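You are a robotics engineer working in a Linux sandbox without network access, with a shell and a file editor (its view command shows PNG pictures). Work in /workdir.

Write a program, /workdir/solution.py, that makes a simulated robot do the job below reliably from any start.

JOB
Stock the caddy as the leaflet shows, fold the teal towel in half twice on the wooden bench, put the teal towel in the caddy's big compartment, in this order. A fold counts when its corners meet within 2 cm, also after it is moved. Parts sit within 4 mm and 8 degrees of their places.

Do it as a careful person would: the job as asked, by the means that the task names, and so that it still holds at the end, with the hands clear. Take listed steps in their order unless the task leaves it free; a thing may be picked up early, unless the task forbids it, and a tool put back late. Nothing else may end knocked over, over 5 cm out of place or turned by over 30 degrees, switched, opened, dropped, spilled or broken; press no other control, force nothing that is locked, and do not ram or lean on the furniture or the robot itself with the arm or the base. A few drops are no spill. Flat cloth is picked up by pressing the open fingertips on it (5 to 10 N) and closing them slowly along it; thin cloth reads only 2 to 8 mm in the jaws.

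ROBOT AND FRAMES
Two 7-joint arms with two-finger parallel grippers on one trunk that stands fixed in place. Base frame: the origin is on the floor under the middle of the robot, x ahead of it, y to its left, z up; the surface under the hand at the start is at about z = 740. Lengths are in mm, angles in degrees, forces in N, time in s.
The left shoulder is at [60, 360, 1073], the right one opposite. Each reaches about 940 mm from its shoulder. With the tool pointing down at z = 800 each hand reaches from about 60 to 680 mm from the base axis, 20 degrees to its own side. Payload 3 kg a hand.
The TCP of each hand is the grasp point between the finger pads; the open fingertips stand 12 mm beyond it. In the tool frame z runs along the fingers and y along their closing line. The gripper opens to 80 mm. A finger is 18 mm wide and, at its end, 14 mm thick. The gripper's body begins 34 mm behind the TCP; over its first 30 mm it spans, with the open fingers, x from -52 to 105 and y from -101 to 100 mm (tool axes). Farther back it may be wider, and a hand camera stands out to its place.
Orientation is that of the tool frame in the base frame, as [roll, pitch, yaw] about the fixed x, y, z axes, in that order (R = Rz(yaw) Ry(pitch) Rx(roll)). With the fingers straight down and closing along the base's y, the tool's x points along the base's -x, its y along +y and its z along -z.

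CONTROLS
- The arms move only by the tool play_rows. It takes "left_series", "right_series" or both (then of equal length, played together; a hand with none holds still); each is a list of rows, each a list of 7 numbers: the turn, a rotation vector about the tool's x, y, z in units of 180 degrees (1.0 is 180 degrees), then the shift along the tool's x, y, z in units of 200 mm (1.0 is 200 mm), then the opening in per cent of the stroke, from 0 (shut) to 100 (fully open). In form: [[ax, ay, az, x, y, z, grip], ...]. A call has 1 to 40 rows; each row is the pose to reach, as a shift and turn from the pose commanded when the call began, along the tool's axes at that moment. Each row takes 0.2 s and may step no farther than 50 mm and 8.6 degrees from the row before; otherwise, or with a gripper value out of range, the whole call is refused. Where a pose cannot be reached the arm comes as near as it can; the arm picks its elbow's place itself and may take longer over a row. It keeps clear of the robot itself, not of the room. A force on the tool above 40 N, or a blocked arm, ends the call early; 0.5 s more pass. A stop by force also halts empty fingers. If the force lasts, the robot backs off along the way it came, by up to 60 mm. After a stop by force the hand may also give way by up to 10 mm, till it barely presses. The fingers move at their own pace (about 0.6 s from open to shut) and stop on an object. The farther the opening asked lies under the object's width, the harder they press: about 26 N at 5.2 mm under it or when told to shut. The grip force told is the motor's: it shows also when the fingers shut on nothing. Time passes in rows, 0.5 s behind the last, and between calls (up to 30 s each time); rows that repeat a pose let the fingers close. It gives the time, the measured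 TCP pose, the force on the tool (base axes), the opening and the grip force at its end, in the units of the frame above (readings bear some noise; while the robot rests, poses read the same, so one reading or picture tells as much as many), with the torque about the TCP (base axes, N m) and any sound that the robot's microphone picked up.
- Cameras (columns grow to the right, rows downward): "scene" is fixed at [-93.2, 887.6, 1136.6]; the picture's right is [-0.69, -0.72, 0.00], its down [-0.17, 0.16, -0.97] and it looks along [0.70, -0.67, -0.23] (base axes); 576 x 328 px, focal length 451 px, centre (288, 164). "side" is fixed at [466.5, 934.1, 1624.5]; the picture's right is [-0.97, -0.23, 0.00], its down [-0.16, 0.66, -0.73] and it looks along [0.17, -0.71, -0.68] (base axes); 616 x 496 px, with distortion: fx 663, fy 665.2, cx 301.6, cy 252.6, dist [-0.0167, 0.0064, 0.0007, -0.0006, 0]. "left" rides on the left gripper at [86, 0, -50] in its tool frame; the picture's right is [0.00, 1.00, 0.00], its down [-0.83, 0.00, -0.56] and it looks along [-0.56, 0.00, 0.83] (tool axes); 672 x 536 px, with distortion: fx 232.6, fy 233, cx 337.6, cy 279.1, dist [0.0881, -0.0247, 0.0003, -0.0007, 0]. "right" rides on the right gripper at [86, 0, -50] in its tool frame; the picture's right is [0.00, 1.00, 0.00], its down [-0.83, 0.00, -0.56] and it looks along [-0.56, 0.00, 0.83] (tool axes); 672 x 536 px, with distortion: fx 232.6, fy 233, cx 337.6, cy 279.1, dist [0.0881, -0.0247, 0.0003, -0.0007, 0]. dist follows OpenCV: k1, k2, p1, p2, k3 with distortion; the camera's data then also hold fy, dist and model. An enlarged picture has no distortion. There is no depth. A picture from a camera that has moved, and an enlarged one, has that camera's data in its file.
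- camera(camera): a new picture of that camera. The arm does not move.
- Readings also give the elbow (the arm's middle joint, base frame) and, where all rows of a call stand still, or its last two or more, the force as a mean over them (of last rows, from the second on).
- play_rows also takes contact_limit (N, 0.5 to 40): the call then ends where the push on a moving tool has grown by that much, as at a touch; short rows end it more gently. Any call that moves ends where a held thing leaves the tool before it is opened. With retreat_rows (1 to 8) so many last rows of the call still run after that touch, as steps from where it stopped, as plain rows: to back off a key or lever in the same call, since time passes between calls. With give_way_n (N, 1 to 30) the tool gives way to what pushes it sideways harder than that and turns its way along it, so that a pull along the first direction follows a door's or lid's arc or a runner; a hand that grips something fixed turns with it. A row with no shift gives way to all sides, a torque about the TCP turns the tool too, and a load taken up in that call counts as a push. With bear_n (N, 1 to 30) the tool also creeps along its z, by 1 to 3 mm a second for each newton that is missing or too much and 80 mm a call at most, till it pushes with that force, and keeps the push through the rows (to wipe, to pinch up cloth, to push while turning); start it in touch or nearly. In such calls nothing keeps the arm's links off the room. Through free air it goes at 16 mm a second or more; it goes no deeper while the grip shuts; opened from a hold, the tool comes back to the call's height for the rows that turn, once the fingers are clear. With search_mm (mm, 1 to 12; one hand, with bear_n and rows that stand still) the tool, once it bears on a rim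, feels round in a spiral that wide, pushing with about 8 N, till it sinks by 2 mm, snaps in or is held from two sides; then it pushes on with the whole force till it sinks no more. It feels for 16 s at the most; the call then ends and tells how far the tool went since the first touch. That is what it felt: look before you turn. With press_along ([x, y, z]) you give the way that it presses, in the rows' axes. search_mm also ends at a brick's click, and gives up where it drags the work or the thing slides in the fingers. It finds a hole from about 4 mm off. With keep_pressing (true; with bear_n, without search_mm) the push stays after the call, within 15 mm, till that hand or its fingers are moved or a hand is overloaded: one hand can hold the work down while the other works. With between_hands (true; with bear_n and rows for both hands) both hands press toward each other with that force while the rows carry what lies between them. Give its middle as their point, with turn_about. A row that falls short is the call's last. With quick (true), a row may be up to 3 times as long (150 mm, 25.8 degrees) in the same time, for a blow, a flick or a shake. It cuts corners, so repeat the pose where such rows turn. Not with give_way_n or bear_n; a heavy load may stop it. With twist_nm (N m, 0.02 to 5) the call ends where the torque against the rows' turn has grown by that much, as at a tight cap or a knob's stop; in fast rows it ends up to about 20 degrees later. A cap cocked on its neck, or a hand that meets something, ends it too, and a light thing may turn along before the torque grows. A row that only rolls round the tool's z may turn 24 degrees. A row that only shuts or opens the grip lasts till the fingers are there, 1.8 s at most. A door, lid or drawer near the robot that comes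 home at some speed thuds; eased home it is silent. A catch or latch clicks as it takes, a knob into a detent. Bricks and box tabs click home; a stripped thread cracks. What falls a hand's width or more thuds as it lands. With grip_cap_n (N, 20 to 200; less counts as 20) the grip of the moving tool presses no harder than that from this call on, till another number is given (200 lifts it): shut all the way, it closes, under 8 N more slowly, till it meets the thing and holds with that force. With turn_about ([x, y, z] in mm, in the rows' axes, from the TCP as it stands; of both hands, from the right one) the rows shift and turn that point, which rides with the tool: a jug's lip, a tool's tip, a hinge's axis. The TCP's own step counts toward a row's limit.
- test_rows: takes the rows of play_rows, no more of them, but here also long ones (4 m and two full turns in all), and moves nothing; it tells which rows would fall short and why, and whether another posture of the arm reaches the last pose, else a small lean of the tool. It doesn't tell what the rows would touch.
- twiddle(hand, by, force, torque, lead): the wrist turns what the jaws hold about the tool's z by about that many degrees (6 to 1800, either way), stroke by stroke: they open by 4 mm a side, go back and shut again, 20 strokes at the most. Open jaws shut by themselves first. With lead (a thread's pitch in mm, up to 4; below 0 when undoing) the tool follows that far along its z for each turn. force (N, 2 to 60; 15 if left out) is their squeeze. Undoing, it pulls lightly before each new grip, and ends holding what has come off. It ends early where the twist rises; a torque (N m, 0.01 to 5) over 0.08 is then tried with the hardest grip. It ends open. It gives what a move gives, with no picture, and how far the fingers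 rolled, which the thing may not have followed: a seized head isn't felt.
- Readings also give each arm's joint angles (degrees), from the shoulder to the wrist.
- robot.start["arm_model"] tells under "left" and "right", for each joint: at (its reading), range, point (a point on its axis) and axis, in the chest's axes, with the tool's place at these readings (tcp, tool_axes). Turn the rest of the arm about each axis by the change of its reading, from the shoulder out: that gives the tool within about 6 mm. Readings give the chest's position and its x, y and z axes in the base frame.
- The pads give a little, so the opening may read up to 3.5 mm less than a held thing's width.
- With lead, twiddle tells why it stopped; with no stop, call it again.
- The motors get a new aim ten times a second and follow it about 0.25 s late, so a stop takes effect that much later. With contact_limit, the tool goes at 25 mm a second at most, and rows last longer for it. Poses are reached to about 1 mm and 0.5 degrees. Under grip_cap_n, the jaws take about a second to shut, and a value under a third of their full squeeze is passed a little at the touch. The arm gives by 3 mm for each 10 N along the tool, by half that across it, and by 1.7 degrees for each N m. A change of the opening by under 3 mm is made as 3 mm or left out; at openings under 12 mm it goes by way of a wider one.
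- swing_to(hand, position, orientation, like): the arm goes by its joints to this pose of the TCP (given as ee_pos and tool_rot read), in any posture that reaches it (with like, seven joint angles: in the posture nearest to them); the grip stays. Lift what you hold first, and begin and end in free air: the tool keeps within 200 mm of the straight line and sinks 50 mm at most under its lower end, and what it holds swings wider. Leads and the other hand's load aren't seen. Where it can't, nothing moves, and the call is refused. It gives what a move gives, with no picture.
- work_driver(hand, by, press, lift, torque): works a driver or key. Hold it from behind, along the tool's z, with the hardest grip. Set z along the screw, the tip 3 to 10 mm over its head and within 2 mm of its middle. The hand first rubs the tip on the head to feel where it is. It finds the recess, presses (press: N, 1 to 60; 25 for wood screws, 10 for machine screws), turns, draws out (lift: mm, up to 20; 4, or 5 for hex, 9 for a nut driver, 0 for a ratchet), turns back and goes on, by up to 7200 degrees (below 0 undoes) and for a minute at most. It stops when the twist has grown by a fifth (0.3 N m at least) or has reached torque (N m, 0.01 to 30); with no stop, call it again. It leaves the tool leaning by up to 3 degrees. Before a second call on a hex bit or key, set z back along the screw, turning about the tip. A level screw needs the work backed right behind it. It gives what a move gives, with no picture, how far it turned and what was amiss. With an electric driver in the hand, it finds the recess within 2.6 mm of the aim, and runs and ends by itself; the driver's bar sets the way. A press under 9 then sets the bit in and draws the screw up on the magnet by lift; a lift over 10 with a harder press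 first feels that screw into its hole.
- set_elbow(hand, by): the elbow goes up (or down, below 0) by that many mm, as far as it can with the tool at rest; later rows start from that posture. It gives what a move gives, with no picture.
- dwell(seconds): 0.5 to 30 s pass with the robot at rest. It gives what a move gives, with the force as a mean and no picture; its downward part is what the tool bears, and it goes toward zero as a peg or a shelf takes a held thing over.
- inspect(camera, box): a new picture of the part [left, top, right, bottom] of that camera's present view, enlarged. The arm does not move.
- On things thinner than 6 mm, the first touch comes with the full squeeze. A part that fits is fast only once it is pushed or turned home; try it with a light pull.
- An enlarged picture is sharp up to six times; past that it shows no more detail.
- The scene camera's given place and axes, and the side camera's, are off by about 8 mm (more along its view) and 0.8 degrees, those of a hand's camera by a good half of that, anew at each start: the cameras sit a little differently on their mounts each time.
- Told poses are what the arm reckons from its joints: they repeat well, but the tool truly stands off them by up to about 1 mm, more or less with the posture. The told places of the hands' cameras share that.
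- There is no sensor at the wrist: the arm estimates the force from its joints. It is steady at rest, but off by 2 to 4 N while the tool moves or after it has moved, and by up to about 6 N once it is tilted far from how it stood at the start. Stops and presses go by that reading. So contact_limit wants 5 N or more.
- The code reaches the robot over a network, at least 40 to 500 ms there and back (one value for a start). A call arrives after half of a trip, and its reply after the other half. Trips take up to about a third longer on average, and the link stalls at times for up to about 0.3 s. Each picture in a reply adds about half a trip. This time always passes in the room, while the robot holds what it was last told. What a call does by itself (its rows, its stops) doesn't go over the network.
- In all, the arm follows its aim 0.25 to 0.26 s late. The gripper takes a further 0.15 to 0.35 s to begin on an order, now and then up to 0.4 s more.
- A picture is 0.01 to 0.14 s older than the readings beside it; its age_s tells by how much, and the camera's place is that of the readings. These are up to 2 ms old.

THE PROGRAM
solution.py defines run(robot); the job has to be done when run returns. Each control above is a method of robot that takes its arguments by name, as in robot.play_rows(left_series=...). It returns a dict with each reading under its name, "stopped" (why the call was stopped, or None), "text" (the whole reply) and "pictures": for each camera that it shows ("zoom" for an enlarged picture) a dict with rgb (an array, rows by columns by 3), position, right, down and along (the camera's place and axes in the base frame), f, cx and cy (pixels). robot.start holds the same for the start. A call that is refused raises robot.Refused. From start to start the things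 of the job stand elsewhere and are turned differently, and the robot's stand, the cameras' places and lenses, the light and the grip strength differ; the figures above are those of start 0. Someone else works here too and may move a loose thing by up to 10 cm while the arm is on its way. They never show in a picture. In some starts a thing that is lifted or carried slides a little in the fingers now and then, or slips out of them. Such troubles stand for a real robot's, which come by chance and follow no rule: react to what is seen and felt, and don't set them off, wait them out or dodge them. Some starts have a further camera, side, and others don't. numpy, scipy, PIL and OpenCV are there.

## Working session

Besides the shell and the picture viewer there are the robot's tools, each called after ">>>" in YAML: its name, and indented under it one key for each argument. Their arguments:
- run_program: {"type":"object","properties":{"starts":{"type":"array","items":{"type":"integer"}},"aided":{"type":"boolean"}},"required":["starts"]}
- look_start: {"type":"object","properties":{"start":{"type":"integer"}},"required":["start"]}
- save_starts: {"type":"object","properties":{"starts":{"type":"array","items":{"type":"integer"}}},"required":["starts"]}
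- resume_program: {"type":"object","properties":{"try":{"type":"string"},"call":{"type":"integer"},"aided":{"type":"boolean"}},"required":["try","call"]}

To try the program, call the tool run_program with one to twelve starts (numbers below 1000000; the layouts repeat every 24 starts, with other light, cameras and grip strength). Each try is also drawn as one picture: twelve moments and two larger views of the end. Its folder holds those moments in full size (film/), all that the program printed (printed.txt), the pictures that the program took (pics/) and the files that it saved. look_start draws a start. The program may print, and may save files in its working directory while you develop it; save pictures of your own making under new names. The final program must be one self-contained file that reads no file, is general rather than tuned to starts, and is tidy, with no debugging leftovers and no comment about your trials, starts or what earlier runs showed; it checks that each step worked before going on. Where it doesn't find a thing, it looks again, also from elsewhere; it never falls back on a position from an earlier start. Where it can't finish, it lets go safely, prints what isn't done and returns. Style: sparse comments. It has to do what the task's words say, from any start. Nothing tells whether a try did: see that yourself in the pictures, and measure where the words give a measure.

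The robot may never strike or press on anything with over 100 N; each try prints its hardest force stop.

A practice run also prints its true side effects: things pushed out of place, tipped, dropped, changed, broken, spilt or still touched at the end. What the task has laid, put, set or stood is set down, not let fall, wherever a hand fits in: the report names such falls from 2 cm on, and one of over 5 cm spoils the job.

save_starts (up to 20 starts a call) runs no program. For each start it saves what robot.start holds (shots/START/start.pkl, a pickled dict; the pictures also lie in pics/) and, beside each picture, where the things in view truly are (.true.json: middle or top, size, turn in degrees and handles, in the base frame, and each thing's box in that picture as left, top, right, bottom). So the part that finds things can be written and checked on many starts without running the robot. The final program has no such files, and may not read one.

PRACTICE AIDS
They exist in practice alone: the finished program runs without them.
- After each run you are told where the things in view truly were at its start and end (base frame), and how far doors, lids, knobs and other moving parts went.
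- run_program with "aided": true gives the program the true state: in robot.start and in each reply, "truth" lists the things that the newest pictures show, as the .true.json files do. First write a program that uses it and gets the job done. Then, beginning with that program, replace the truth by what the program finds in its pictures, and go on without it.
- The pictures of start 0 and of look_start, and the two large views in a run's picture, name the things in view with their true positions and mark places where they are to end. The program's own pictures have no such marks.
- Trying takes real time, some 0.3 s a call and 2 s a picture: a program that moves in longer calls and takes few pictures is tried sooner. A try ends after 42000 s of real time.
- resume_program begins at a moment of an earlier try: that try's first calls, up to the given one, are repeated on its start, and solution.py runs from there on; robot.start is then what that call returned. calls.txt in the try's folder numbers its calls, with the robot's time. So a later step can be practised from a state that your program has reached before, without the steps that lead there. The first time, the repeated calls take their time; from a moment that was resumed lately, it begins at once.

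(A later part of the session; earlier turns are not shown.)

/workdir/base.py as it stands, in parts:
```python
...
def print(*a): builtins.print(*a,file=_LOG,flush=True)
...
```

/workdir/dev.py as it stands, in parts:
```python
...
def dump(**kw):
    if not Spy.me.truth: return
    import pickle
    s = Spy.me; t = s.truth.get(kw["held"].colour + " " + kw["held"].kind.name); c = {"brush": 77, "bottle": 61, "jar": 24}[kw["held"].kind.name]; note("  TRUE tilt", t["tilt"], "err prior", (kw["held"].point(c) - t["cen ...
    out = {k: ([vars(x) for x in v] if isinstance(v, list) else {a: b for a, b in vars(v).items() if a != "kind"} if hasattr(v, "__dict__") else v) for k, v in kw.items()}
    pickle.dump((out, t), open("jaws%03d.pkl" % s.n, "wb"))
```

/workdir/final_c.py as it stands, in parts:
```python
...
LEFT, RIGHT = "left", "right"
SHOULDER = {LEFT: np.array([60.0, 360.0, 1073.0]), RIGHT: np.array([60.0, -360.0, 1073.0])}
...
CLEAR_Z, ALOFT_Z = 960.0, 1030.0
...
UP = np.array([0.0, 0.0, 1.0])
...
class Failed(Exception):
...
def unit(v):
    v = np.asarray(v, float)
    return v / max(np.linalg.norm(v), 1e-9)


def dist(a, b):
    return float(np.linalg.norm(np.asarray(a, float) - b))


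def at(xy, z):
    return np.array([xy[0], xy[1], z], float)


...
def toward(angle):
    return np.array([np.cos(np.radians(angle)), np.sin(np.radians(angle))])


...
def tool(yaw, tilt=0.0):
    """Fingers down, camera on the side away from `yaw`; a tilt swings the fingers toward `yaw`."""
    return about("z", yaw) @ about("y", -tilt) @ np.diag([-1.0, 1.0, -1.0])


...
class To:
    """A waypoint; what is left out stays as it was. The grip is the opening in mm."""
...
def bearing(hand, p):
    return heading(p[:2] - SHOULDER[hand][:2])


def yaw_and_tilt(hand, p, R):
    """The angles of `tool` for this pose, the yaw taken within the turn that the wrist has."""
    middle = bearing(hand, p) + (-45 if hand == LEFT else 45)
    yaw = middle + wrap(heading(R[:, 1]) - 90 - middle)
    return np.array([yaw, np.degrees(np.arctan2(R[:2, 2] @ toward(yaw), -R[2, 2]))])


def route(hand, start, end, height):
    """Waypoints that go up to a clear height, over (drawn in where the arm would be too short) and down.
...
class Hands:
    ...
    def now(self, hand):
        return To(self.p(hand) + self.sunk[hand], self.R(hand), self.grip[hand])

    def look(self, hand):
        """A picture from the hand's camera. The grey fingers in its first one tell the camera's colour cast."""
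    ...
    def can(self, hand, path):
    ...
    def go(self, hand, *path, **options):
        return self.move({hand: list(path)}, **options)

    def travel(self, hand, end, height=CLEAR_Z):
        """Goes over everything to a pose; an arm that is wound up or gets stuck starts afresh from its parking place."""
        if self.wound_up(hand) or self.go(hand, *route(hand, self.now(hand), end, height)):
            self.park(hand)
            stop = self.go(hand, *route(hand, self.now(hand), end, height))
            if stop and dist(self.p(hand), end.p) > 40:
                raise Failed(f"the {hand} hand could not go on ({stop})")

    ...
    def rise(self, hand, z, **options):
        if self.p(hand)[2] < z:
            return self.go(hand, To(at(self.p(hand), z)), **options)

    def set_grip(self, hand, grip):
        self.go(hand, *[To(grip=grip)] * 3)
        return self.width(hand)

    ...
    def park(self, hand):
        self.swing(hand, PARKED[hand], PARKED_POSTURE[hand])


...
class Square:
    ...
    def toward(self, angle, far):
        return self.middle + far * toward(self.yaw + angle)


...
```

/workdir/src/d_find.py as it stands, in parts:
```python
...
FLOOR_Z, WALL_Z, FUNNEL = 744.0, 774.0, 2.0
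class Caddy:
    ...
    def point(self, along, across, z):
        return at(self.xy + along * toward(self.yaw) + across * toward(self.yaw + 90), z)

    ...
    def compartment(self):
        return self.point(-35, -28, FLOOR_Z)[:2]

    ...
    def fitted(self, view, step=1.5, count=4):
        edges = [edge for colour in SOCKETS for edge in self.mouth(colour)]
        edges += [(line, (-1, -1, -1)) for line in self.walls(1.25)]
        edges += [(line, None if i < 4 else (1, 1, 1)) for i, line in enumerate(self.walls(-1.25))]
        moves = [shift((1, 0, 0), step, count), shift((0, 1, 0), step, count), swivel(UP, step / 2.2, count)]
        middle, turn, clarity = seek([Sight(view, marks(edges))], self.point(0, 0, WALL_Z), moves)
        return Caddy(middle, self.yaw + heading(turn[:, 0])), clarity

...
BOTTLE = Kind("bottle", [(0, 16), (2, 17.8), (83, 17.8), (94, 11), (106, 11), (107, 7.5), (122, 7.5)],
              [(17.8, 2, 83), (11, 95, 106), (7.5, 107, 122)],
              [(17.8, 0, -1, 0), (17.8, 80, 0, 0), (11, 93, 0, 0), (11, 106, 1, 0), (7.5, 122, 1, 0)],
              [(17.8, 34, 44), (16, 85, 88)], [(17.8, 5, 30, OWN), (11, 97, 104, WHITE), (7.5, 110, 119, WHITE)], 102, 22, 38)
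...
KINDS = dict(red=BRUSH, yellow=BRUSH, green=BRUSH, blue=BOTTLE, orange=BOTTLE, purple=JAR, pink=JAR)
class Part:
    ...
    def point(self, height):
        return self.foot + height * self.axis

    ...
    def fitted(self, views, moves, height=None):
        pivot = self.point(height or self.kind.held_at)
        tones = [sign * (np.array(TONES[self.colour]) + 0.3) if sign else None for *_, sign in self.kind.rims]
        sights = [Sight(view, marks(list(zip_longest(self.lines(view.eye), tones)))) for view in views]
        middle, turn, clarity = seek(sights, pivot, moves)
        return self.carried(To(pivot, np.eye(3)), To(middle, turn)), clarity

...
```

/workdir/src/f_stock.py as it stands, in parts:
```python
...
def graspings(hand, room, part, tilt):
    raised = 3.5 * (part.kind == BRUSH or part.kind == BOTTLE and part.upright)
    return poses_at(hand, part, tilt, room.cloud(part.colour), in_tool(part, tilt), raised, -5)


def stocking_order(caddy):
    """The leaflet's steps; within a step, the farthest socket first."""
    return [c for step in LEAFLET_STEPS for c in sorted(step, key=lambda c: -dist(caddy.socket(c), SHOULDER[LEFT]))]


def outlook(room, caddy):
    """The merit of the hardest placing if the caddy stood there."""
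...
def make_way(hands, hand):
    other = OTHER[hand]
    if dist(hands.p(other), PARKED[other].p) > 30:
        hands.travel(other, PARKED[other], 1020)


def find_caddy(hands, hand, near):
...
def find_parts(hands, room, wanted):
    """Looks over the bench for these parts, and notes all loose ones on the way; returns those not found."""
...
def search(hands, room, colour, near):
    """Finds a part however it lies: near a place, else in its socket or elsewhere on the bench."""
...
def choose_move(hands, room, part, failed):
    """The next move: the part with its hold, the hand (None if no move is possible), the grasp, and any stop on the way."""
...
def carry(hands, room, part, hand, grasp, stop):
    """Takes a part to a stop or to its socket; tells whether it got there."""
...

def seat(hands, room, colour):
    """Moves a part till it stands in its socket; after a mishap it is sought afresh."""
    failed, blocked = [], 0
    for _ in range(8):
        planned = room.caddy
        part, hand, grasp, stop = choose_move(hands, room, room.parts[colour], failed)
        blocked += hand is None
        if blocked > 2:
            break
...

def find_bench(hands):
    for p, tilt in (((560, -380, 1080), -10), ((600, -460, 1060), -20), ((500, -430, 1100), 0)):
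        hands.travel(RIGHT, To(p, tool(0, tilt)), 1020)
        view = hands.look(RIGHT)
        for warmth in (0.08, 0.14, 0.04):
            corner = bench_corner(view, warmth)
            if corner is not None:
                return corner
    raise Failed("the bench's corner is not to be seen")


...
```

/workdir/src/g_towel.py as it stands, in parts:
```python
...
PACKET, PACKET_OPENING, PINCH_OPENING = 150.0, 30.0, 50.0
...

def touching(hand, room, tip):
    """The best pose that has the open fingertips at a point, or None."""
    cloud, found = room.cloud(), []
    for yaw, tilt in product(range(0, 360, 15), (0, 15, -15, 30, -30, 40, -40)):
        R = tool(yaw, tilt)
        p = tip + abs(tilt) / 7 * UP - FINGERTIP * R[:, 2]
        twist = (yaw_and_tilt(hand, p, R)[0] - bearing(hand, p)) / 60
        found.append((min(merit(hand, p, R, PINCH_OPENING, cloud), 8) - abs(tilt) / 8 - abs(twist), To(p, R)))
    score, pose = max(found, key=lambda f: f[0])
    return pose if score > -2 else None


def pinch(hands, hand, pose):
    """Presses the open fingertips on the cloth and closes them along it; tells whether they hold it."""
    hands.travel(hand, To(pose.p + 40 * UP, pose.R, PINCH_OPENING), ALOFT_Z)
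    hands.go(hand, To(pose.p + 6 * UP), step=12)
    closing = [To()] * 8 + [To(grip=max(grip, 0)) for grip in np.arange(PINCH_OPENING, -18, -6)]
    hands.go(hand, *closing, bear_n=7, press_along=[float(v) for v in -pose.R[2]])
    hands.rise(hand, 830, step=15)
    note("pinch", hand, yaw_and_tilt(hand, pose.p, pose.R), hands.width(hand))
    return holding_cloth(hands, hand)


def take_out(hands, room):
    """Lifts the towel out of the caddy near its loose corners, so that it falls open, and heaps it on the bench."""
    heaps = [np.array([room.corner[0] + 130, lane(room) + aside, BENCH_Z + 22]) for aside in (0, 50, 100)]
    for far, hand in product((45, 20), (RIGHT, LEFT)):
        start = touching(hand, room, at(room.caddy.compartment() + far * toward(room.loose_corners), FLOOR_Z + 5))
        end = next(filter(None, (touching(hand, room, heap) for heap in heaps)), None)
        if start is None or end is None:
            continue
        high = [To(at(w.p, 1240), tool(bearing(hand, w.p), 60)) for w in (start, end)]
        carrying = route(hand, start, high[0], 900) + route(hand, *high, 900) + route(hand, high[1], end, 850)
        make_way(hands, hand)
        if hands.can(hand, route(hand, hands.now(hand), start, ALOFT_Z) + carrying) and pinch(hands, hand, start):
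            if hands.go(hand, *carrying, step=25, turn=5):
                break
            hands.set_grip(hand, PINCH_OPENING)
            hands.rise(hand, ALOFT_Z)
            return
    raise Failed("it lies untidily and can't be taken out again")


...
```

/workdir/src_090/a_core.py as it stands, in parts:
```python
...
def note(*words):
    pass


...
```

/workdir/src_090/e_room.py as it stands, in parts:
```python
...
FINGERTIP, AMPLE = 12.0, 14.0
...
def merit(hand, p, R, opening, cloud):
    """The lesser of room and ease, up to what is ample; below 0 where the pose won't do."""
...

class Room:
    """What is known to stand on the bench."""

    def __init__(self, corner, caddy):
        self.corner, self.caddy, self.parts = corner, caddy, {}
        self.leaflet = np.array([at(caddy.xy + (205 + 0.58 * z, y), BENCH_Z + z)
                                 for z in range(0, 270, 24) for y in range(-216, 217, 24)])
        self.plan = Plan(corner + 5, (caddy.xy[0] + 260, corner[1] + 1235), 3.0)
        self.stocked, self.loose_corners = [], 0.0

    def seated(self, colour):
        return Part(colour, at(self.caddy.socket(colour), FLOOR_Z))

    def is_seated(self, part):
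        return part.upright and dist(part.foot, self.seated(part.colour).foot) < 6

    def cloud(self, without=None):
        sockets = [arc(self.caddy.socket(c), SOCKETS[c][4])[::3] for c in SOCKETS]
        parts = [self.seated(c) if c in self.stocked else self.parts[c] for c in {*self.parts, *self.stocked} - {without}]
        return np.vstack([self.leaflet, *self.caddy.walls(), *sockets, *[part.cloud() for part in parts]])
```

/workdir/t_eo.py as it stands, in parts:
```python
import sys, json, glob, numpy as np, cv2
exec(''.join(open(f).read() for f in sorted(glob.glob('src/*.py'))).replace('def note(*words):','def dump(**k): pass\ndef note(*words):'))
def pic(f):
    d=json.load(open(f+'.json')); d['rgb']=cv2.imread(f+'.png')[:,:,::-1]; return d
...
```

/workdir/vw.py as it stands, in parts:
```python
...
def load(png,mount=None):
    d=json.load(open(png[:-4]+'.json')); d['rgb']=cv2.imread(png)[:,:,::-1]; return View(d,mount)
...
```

```bash
cd /workdir; cp final_c.py solution.py; for d in runs/094_start*; do echo "${d##*start}: $(grep -E 'FAILED' $d/log.txt | cut -c1-90 | tr '\n' ';')"; done; echo; grep -v -E " test |guess|TRUE|spotted|caddy votes" runs/094_start170/log.txt | cut -c1-170 | head -40
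```

```text
168: 447 760.1 FAILED orange the orange bottle is not in its socket;
170: 629 171.4 FAILED green the green brush is not in its socket;1226 295.7 FAILED yellow the yellow brush is not in its socket;1823 424.2 FAILED red the red brush is not in its socket;1880 514.0 FAILED orange the orange bottle is not in its socket;
173: 498 871.0 FAILED pink the pink jar is not in its socket;
175: 
177:  95 183.3 FAILED green the green brush is not in its socket;265 468.7 FAILED purple the purple jar is not in its socket;
178: 264 471.4 FAILED blue the blue bottle is not in its socket;522 924.3 FAILED pink the pink jar is not in its socket;
180: 
182: 132 284.6 FAILED red the red brush is not in its socket;219 516.1 FAILED orange the orange bottle is not to be found;
183: 
186: 333 607.4 FAILED purple the purple jar is not to be found;
188: 270 467.5 FAILED purple the purple jar is not in its socket;
191: 

 11  18.2 marks 28
 11  18.2 mount [-2.9,5.1,-3.2,-0.1,-0.4,-0.2] 36.2
 20  36.0 marks 28
 20  36.0 mount [1.7,-1.3,3.9,-0.4,-0.5,0.3] 14.8
 27  49.2 outlooks [-3.9,5.1,5.1] pull 20
 35  66.7 transfer left green 6.4 refused 0 grasp [705,426,762] [-180,-20] 0.0 place [804,81,759] [-180,-20]
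 37  66.7 transfer left green 7.6 refused 0 grasp [705,426,762] [-180,0] 0.0 place [804,83,761] [-135,-0]
 39  66.7 transfer left green 5.6 refused 0 grasp [705,426,762] [-0.2,20] 0.0 place [804,80,759] [-45,20]
 41  66.7 transfer left green 6.1 refused 0 grasp [705,426,762] [-0.2,-28] 0.0 place [802,83,760] [90,-28]
 43  66.7 transfer left green 4.6 refused 0 grasp [705,426,762] [-180,-20] 0.0 place [802,79,759] [90,-20]
 45  66.7 transfer left green 9.2 refused 0 grasp [705,426,762] [-0.2,-28] 0.0 place [800,81,760] [-180,-28]
 47  66.7 transfer left green 6.1 refused 0 grasp [705,426,762] [-0.2,-28] 0.0 place [801,83,760] [-225,-28]
 49  66.7 transfer left green 8.8 refused 0 grasp [705,426,762] [-0.2,-28] 0.0 place [801,80,760] [-135,-28]
 51  66.7 transfer left green 11.5 refused 0 grasp [678,426,762] [-0.2,0] 0.0 place [777,81,757] [0,0]
 53  66.7 transfer left green 6.2 refused 0 grasp [678,426,762] [-180,0] 0.0 place [784,64,757] [-135,-0]
 55  66.7 transfer left green 11.7 refused 0 grasp [678,426,762] [-0.2,0] 0.0 place [784,99,757] [-45,0]
 57  66.7 transfer left green 5.6 refused 0 grasp [678,426,762] [-0.2,-28] 0.0 place [802,56,760] [90,-28]
 59  66.7 transfer left green 5.3 refused 0 grasp [678,426,762] [-0.2,0] 0.0 place [802,106,757] [-90,0]
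 61  66.7 transfer left green 9.2 refused 0 grasp [678,426,762] [-0.2,-28] 0.0 place [827,81,760] [-180,-28]
 63  66.7 transfer left green 4.6 refused 0 grasp [678,426,762] [-0.2,-28] 0.0 place [820,64,760] [-225,-28]
 65  66.7 transfer left green 9.6 refused 0 grasp [678,426,762] [-0.2,-28] 0.0 place [820,99,760] [-135,-28]
 67  66.7 transfer left green 11.5 refused 0 grasp [650,426,762] [-0.2,0] 0.0 place [749,81,757] [-0,0]
 69  66.7 transfer left green 10.0 refused 0 grasp [650,426,762] [-0.2,0] 0.0 place [765,44,757] [45,0]
 71  66.7 transfer left green 11.7 refused 0 grasp [650,426,762] [-0.2,0] 0.0 place [765,119,757] [-45,0]
 73  66.7 transfer left green 11.1 refused 0 grasp [650,426,762] [-0.2,0] 0.0 place [802,134,757] [-90,0]
 75  66.7 transfer left green 9.2 refused 0 grasp [650,426,762] [-0.2,-28] 0.0 place [855,81,760] [-180,-28]
 77  66.7 transfer left green 5.4 refused 0 grasp [650,426,762] [-0.2,-28] 0.0 place [840,119,760] [-135,-28]
 79  66.7 transfer left green 6.4 refused 0 grasp [705,426,762] [-180,-20] 0.0 place [804,81,759] [-180,-20]
 81  66.7 transfer left green 7.6 refused 0 grasp [705,426,762] [-180,0] 0.0 place [804,83,761] [-135,-0]
 83  66.7 transfer left green 5.6 refused 0 grasp [705,426,762] [-0.2,20] 0.0 place [804,80,759] [-45,20]
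 85  66.7 transfer left green 6.1 refused 0 grasp [705,426,762] [-0.2,-28] 0.0 place [802,83,760] [90,-28]
 87  66.7 transfer left green 4.6 refused 0 grasp [705,426,762] [-180,-20] 0.0 place [802,79,759] [90,-20]
 89  66.7 transfer left green 9.2 refused 0 grasp [705,426,762] [-0.2,-28] 0.0 place [800,81,760] [-180,-28]
 91  66.7 transfer left green 6.1 refused 0 grasp [705,426,762] [-0.2,-28] 0.0 place [801,83,760] [-225,-28]
 93  66.7 transfer left green 8.8 refused 0 grasp [705,426,762] [-0.2,-28] 0.0 place [801,80,760] [-135,-28]
 95  66.7 transfer left green 11.5 refused 0 grasp [678,426,762] [-0.2,0] 0.0 place [777,81,757] [0,0]
 97  66.7 transfer left green 6.2 refused 0 grasp [678,426,762] [-180,0] 0.0 place [784,64,757] [-135,-0]
 99  66.7 transfer left green 11.7 refused 0 grasp [678,426,762] [-0.2,0] 0.0 place [784,99,757] [-45,0]
101  66.7 transfer left green 5.6 refused 0 grasp [678,426,762] [-0.2,-28] 0.0 place [802,56,760] [90,-28]
103  66.7 transfer left green 5.3 refused 0 grasp [678,426,762] [-0.2,0] 0.0 place [802,106,757] [-90,0]
```

```bash
cd /workdir; cat > t_f.py <<'E'
import sys,glob,pickle,re,numpy as np
for s,c in ((168,'orange'),(173,'pink'),(177,'green'),(177,'purple'),(178,'blue'),(178,'pink'),(182,'red'),(182,'orange'),(186,'purple'),(188,'purple')):
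    d='runs/094_start%d/'%s; last=None; out=[]
    for f in sorted(glob.glob(d+'loc*.pkl')):
        p=pickle.load(open(f,'rb'))
        if p['colour']!=c or p['true'] is None: continue
        xy,yaw=p['caddy']; a=np.radians(yaw); R=np.array([[np.cos(a),-np.sin(a)],[np.sin(a),np.cos(a)]])
        t=np.array(p['true']); k=tuple(np.round(t/6))
        if k!=last: out.append('@%s uv%s z%d ax%s'%(f[-7:-4],np.round((t[:2]-xy)@R).astype(int).tolist(),t[2],np.round(np.r_[p['axis'][:2]@R,p['axis'][2]],1).tolist()))
        last=k
    L=open(d+'log.txt').read().splitlines(); i=[n for n,l in enumerate(L) if 'DROP '+c in l][0]; j=[n for n,l in enumerate(L) if 'FAILED '+c in l][0]
    ev=[l.split()[2] for l in L[i:j] if l.split()[2] in('MISSED','holds','sunk','stopped','before')]
    print(s,c,' | '.join(out).replace(', ',','),'\n     ',' '.join(ev))
E
python3 t_f.py
```

```text
168 orange @251 uv[-166,42] z758 ax[0.2,-1.0,-0.0] | @274 uv[-169,48] z758 ax[0.2,-1.0,0.0] | @331 uv[-168,49] z758 ax[0.1,-1.0,-0.3] | @368 uv[-168,49] z758 ax[0.2,-1.0,0.0] | @447 uv[-170,53] z758 ax[0.2,-1.0,0.0] 
      before MISSED before stopped MISSED before stopped MISSED before stopped MISSED before stopped MISSED before stopped MISSED before stopped MISSED
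173 pink @307 uv[-115,-72] z766 ax[0.3,-1.0,0.0] 
      before stopped MISSED before stopped MISSED before stopped MISSED before stopped MISSED before stopped MISSED before stopped MISSED before stopped MISSED
177 green @063 uv[35,172] z770 ax[0.2,0.9,-0.3] 
      
177 purple @224 uv[-27,44] z766 ax[-1.0,0.1,0.1] 
      
178 blue @169 uv[-55,156] z758 ax[1.0,0.0,-0.0] 
      before stopped MISSED before stopped MISSED
178 pink @291 uv[-116,-6] z765 ax[-0.2,-1.0,0.0] | @499 uv[-120,0] z765 ax[-0.0,-1.0,0.0] | @522 uv[-119,1] z766 ax[-0.0,-1.0,0.0] 
      before stopped MISSED before stopped MISSED before MISSED before MISSED before stopped MISSED before stopped MISSED before MISSED
182 red @091 uv[-93,231] z749 ax[-1.0,0.1,-0.0] 
      
182 orange @166 uv[-135,168] z760 ax[0.0,0.0,1.0] 
      
186 purple @273 uv[194,-183] z768 ax[0.0,0.0,1.0] 
      
188 purple @229 uv[-330,-71] z768 ax[-0.0,-0.0,-1.0] 
      
```

```bash
cd /workdir; grep -h outlooks runs/0{56,60,66,67,68,94}_start*/log.txt | awk '{print $4}' | tr -d '[]' | awk -F, '{m=$1; if($2>m)m=$2; if($3>m)m=$3; print m}' | sort -n | head -12 | tr '\n' ' '; echo; python3 - <<'E'
def sub(p,a,b):
    s=open(p).read(); assert s.count(a)==1,(p,a,s.count(a)); open(p,'w').write(s.replace(a,b))
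G,F,R='src/g_towel.py','src/f_stock.py','src/e_room.py'
s=open(G).read(); i=s.index('def touching('); j=s.index('def pinch(')
open(G,'w').write(s[:i]+s[j:])
sub(R,'class Room:','''def touching(hand, tip, opening, cloud):
    """The best pose that has the fingertips at a point, or None."""
    found = []
    for yaw, tilt in product(range(0, 360, 15), (0, 15, -15, 30, -30, 40, -40)):
        R = tool(yaw, tilt)
        p = tip + abs(tilt) / 7 * UP - FINGERTIP * R[:, 2]
        twist = (yaw_and_tilt(hand, p, R)[0] - bearing(hand, p)) / 60
        found.append((min(merit(hand, p, R, opening, cloud), 8) - abs(tilt) / 8 - abs(twist), To(p, R, opening)))
    score, pose = max(found, key=lambda f: f[0])
    return pose if score > -2 else None


class Room:''')
sub(G,'''        start = touching(hand, room, at(room.caddy.compartment() + far * toward(room.loose_corners), FLOOR_Z + 5))
        end = next(filter(None, (touching(hand, room, heap) for heap in heaps)), None)
''','''        spot = at(room.caddy.compartment() + far * toward(room.loose_corners), FLOOR_Z + 5)
        start = touching(hand, spot, PINCH_OPENING, room.cloud())
        end = next(filter(None, (touching(hand, heap, PINCH_OPENING, room.cloud()) for heap in heaps)), None)
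''')
sub(R,'To(p, R, opening)))','To(p, R)))')
sub(R,'''        self.stocked, self.loose_corners = [], 0.0
''','''        self.stocked, self.loose_corners = [], 0.0
        self.in_reach_at, self.pulled = np.full(2, np.inf), 0.0
''')
s=open(F).read(); i=s.index('def seat('); j=s.index('def find_bench(')
new='''def graspable(room, part):
    return any(score > 2 for held, hand, tilt in product(part.holds(), SHOULDER, (62, 90, -90, -62))
               for score, _ in graspings(hand, room, held, tilt)[:1])


def roll(hands, room, part):
    """Rolls a lying part away from the wall beside it, under the closed fingertips; tells whether a hand could."""
    radius, low, high = part.kind.sides[0]
    top, across = part.point((low + high) / 2) + radius * UP, unit(np.cross(UP, part.axis))
    walls = np.vstack(room.caddy.walls())
    gaps = {side: np.linalg.norm(walls - top - 12 * side * across, axis=1).min() for side in (1, -1)}
    way = max(gaps, key=gaps.get) * across
    for hand in SHOULDER if min(gaps.values()) < 80 else ():
        pose = touching(hand, top - radius / 3 * way, 0, room.cloud(part.colour))
        note("roll", hand, top, way * 10, pose and yaw_and_tilt(hand, pose.p, pose.R))
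        make_way(hands, hand)
        if pose is not None and hands.can(hand, route(hand, hands.now(hand), pose, CLEAR_Z) + [To(pose.p + 36 * way)]):
            hands.travel(hand, To(pose.p + 40 * UP, pose.R, 0))
            hands.go(hand, To(pose.p + 5 * UP), step=12)
            press = dict(bear_n=6, press_along=[float(v) for v in -pose.R[2]])
            hands.go(hand, *[To()] * 7, **press)
            hands.go(hand, To(), To(hands.now(hand).p + 36 * way), step=3, **press)
            hands.rise(hand, 850, step=15)
            return True
    return False


def roll_free(hands, room, colour):
    """Makes room for the fingers round a part that has come to lie along a wall."""
    for _ in range(5):
        part = room.parts[colour]
        if abs(part.axis[2]) > 0.2 or graspable(room, part) or not roll(hands, room, part):
            return
        room.parts[colour] = search(hands, room, colour, part.point(30))


def slide_caddy(hands, room, pull):
    """Takes the caddy by a wall and slides it so far toward the robot, provided that it still stands where it did."""
    caddy = room.caddy
    holds = [(caddy.point(-143.7, v, 766), 90) for v in (-80, -28, 25)] + [(caddy.point(u, -133.6, 766), 0) for u in (-90, -35, 20)]
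    holds += [(caddy.point(73.6, -28, 766), 90)]
    poses = [To(p, tool(caddy.yaw + way + flip, tilt), 18)
             for p, way in holds for flip in (0, 180) for tilt in (0, 15, -15, -30, -42)]
    cloud = room.cloud()
    make_way(hands, LEFT)
    for pose in sorted(poses, key=lambda w: -merit(LEFT, w.p, w.R, 18, cloud) - 2 * -w.R[2, 2])[:16]:
        end = To(pose.p - (pull, 0, 0))
        if merit(LEFT, pose.p, pose.R, 18, cloud) > 0 and hands.can(LEFT, route(LEFT, hands.now(LEFT), pose, CLEAR_Z) + [end]):
            hands.travel(LEFT, To(pose.p + 60 * UP, pose.R, 18))
            seen, clarity = caddy.fitted(hands.look(LEFT))
            if clarity > 1.5 and dist(seen.xy, caddy.xy) < 4 and not hands.go(LEFT, pose, step=10, contact_limit=8):
                hands.set_grip(LEFT, 0)
                hands.go(LEFT, end, To(), step=6)
                hands.set_grip(LEFT, 18)
                room.pulled += pose.p[0] - hands.p(LEFT)[0]
            hands.go(LEFT, To(hands.p(LEFT) + 60 * UP), step=15)
            break
    room.caddy = find_caddy(hands, LEFT, caddy.xy)


def draw_caddy_near(hands, room):
    """Pulls the caddy toward the robot, no farther than need be, where its far sockets are out of reach."""
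    for _ in range(3):
        caddy, outlooks = room.caddy, {}
        if dist(caddy.xy, room.in_reach_at) < 15:
            return
        to_edge = np.vstack(caddy.walls())[:, 0].min() - room.corner[0]
        for pull in (0, 20, 36, 60, 85, 110):
            if pull < 50 or pull < to_edge and max(outlooks.values()) < 1:
                outlooks[pull] = outlook(room, Caddy(caddy.xy - (pull, 0), caddy.yaw))
        pull = min(p for p, score in outlooks.items() if score > min(max(outlooks.values()) - 1, 3))
        note("outlooks", list(outlooks.values()), "pull", pull, "caddy", caddy.xy, "pulled", room.pulled)
        room.in_reach_at = caddy.xy - (pull, 0)
        if pull:
            slide_caddy(hands, room, pull)


def seat(hands, room, colour):
    """Moves a part till it stands in its socket; after a mishap it is sought afresh."""
    failed, blocked = [], 0
    for _ in range(10):
        draw_caddy_near(hands, room)
        roll_free(hands, room, colour)
        part, hand, grasp, stop = choose_move(hands, room, room.parts[colour], failed)
        blocked += hand is None
        if blocked > 2:
            break
        if hand is not None and carry(hands, room, part, hand, grasp, stop):
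            if stop is None or stop.upright:
                room.parts[colour] = stop or room.seated(colour)
            else:
                room.parts[colour] = search(hands, room, colour, stop.point(50))
        else:
            near = part.foot if hand is None else hands.p(hand)
            for arm in SHOULDER if hand is None else ():
                hands.park(arm)
            make_way(hands, LEFT)
            room.caddy = find_caddy(hands, LEFT, room.caddy.xy)
            find_parts(hands, room, [])
            room.parts[colour] = search(hands, room, colour, near)
            if hand is not None and dist(room.parts[colour].foot, part.foot) < 15:
                failed.append((hand, grasp))
        if room.is_seated(room.parts[colour]):
            room.stocked.append(colour)
            return note("STOCKED", colour)
    raise Failed(f"the {colour} {KINDS[colour].name} is not in its socket")


def stock_caddy(hands, room):
    for colour in find_parts(hands, room, KINDS):
        room.parts[colour] = search(hands, room, colour, room.caddy.xy + (60, 300))
    draw_caddy_near(hands, room)
    for colour in stocking_order(room.caddy):
        seat(hands, room, colour)
    # a caddy that had to be pulled far goes back toward its place
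    for _ in range(3):
        if room.pulled > 42:
            slide_caddy(hands, room, 25 - room.pulled)


'''
open(F,'w').write(s[:i]+new+s[j:])
E
cat > t_roll.py <<'E'
import sys,glob,pickle,time,numpy as np
exec(''.join(open(f).read() for f in sorted(glob.glob('src/*.py'))).replace('def note(*words):','def dump(**k): pass\ndef note(*words):'))
order=['red','yellow','green','blue','orange','purple','pink']
for s,n in ((168,251),(173,307),(177,224),(178,169),(178,291),(178,522)):
    p=pickle.load(open('runs/094_start%d/loc%03d.pkl'%(s,n),'rb')); c=p['colour']
    room=Room(np.array([520.,-520]),Caddy(*p['caddy'])); room.stocked=[k for k in order[:5 if KINDS[c]==BOTTLE else 7] if k!=c]
    part=Part(c,p['foot'],p['axis']); room.parts[c]=part; out=[]
    for k in range(6):
        t=time.time(); g=graspable(room,part); t=time.time()-t
        if g: out.append('graspable'); break
        radius,low,high=part.kind.sides[0]
        top,across=part.point((low+high)/2)+radius*UP,unit(np.cross(UP,part.axis)); walls=np.vstack(room.caddy.walls())
        gaps={side:np.linalg.norm(walls-top-12*side*across,axis=1).min() for side in (1,-1)}; way=max(gaps,key=gaps.get)*across
        ps=[touching(h,top-radius/3*way,0,room.cloud(c)) for h in SHOULDER]
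        out.append('gap %d %s'%(min(gaps.values()),[w and np.round(yaw_and_tilt(h,w.p,w.R)).tolist() for h,w in zip(SHOULDER,ps)]))
        part=Part(c,part.foot+18*way,part.axis)
    print(s,c,'%.1fs'%t,out)
E
python3 t_roll.py
```

```text
1.4 1.4 1.5 2.4 2.4 2.4 2.6 2.6 2.6 2.6 2.6 2.6 
168 orange 0.0s ['graspable']
173 pink 0.0s ['gap 16 [[-15.0, 15.0], [30.0, 30.0]]', 'graspable']
177 purple 0.0s ['gap 23 [[-15.0, 15.0], [15.0, 40.0]]', 'gap 39 [[-15.0, 0.0], [15.0, 40.0]]', 'gap 57 [[-15.0, 0.0], [30.0, 30.0]]', 'graspable']
178 blue 0.0s ['gap 11 [[-15.0, 15.0], [0.0, 30.0]]', 'gap 28 [[-45.0, 0.0], [0.0, 30.0]]', 'gap 46 [[-30.0, 0.0], [0.0, 40.0]]', 'graspable']
178 pink 0.0s ['graspable']
178 pink 0.0s ['graspable']
```

```bash
cd /workdir; ls; cmp solution.py final_c.py && echo "solution == final_c"; wc -l final_c.py src/*.py
```

```text
__pycache__
base.py
build.sh
cal040.pkl
dev.py
dl.sh
dl2.sh
drops.py
f2pics.py
final_a.py
final_b.py
final_c.py
gaps.py
geo.pkl
hem_pics.py
ik.py
last.sh
lib4.py
lq1.py
lq2.py
lq3.py
lq4.py
lq5.py
lq6.py
lq7.py
m.png
m069.txt
m070.txt
m080.txt
m081.txt
m090.txt
m091.txt
m1.png
m2.png
meas.py
mk.sh
mont.py
mounts.py
nudges.py
o0.txt
o1.txt
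off.py
p1.py
p2.py
p3.py
p4.py
p5.py
pics
q.py
q1.py
q10.py
q11.py
q12.py
q13.py
q14.py
q15.py
q16.py
q17.py
q18.py
q19.py
q2.py
q20.py
q21.py
q22.py
q23.py
q24.py
q25.py
q26.py
q3.py
q30.py
q31.py
q32.py
q33.py
q34.py
q35.py
q4.py
q40.py
q41.py
q42.py
q5.py
q6.py
q7.py
q8.py
q9.py
q_flat.py
runs
setway.py
shots
show.sh
sift_mount.py
signed.py
sim
solution.py
src
src_044
src_046
src_050
src_051
src_056
src_058
src_060
src_066
src_067
src_068
src_069
src_080_before
src_081
src_090
start0
strip.py
sumr.sh
sv.py
t_a.py
t_b.py
t_be.py
t_c2.py
t_c3.py
t_c4.py
t_cad.py
t_cal.py
t_cit.py
t_col.py
t_corner.py
t_curl.py
t_d0.py
t_d1.py
t_d10.py
t_d11.py
t_d2.py
t_d3.py
t_d4.py
t_d5.py
t_d6.py
t_d7.py
t_d8.py
t_d9.out
t_d9.py
t_e.py
t_eo.py
t_f.py
t_f1.py
t_f2.py
t_f3.py
t_far.py
t_far2.py
t_far3.py
t_g.py
t_geo.py
t_h.py
t_h1.py
t_h2.py
t_h3.py
t_h4.py
t_hem.py
t_hem2.py
t_hue.py
t_ik.py
t_ik2.py
t_ik3.py
t_ik4.py
t_ik5.py
t_j1.py
t_j10.py
t_j2.py
t_j3.py
t_j4.py
t_j5.py
t_j6.py
t_j7.py
t_j8.py
t_j9.py
t_lay.py
t_m.py
t_o2.py
t_out.py
t_p1.py
t_p2.py
t_parts.py
t_plan.py
t_plan2.py
t_pre.py
t_r.py
t_rim.py
t_roll.py
t_sc.py
t_sq.py
t_st.py
t_st2.py
t_st3.py
t_stow.py
t_v.py
t_wb.py
t_wb2.py
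t_wb3.py
t_wb4.py
t_wb5.py
t_wb6.py
t_wb7.py
t_wb8.py
t_wb9.py
tb.sh
tl.py
tl2.py
tprobe.py
v.py
vv.sh
vw.py
solution == final_c
  2138 final_c.py
   170 src/a_core.py
   219 src/b_hands.py
   138 src/c_outline.py
   491 src/d_find.py
   101 src/e_room.py
   509 src/f_stock.py
   595 src/g_towel.py
    31 src/h_run.py
  4392 total
```

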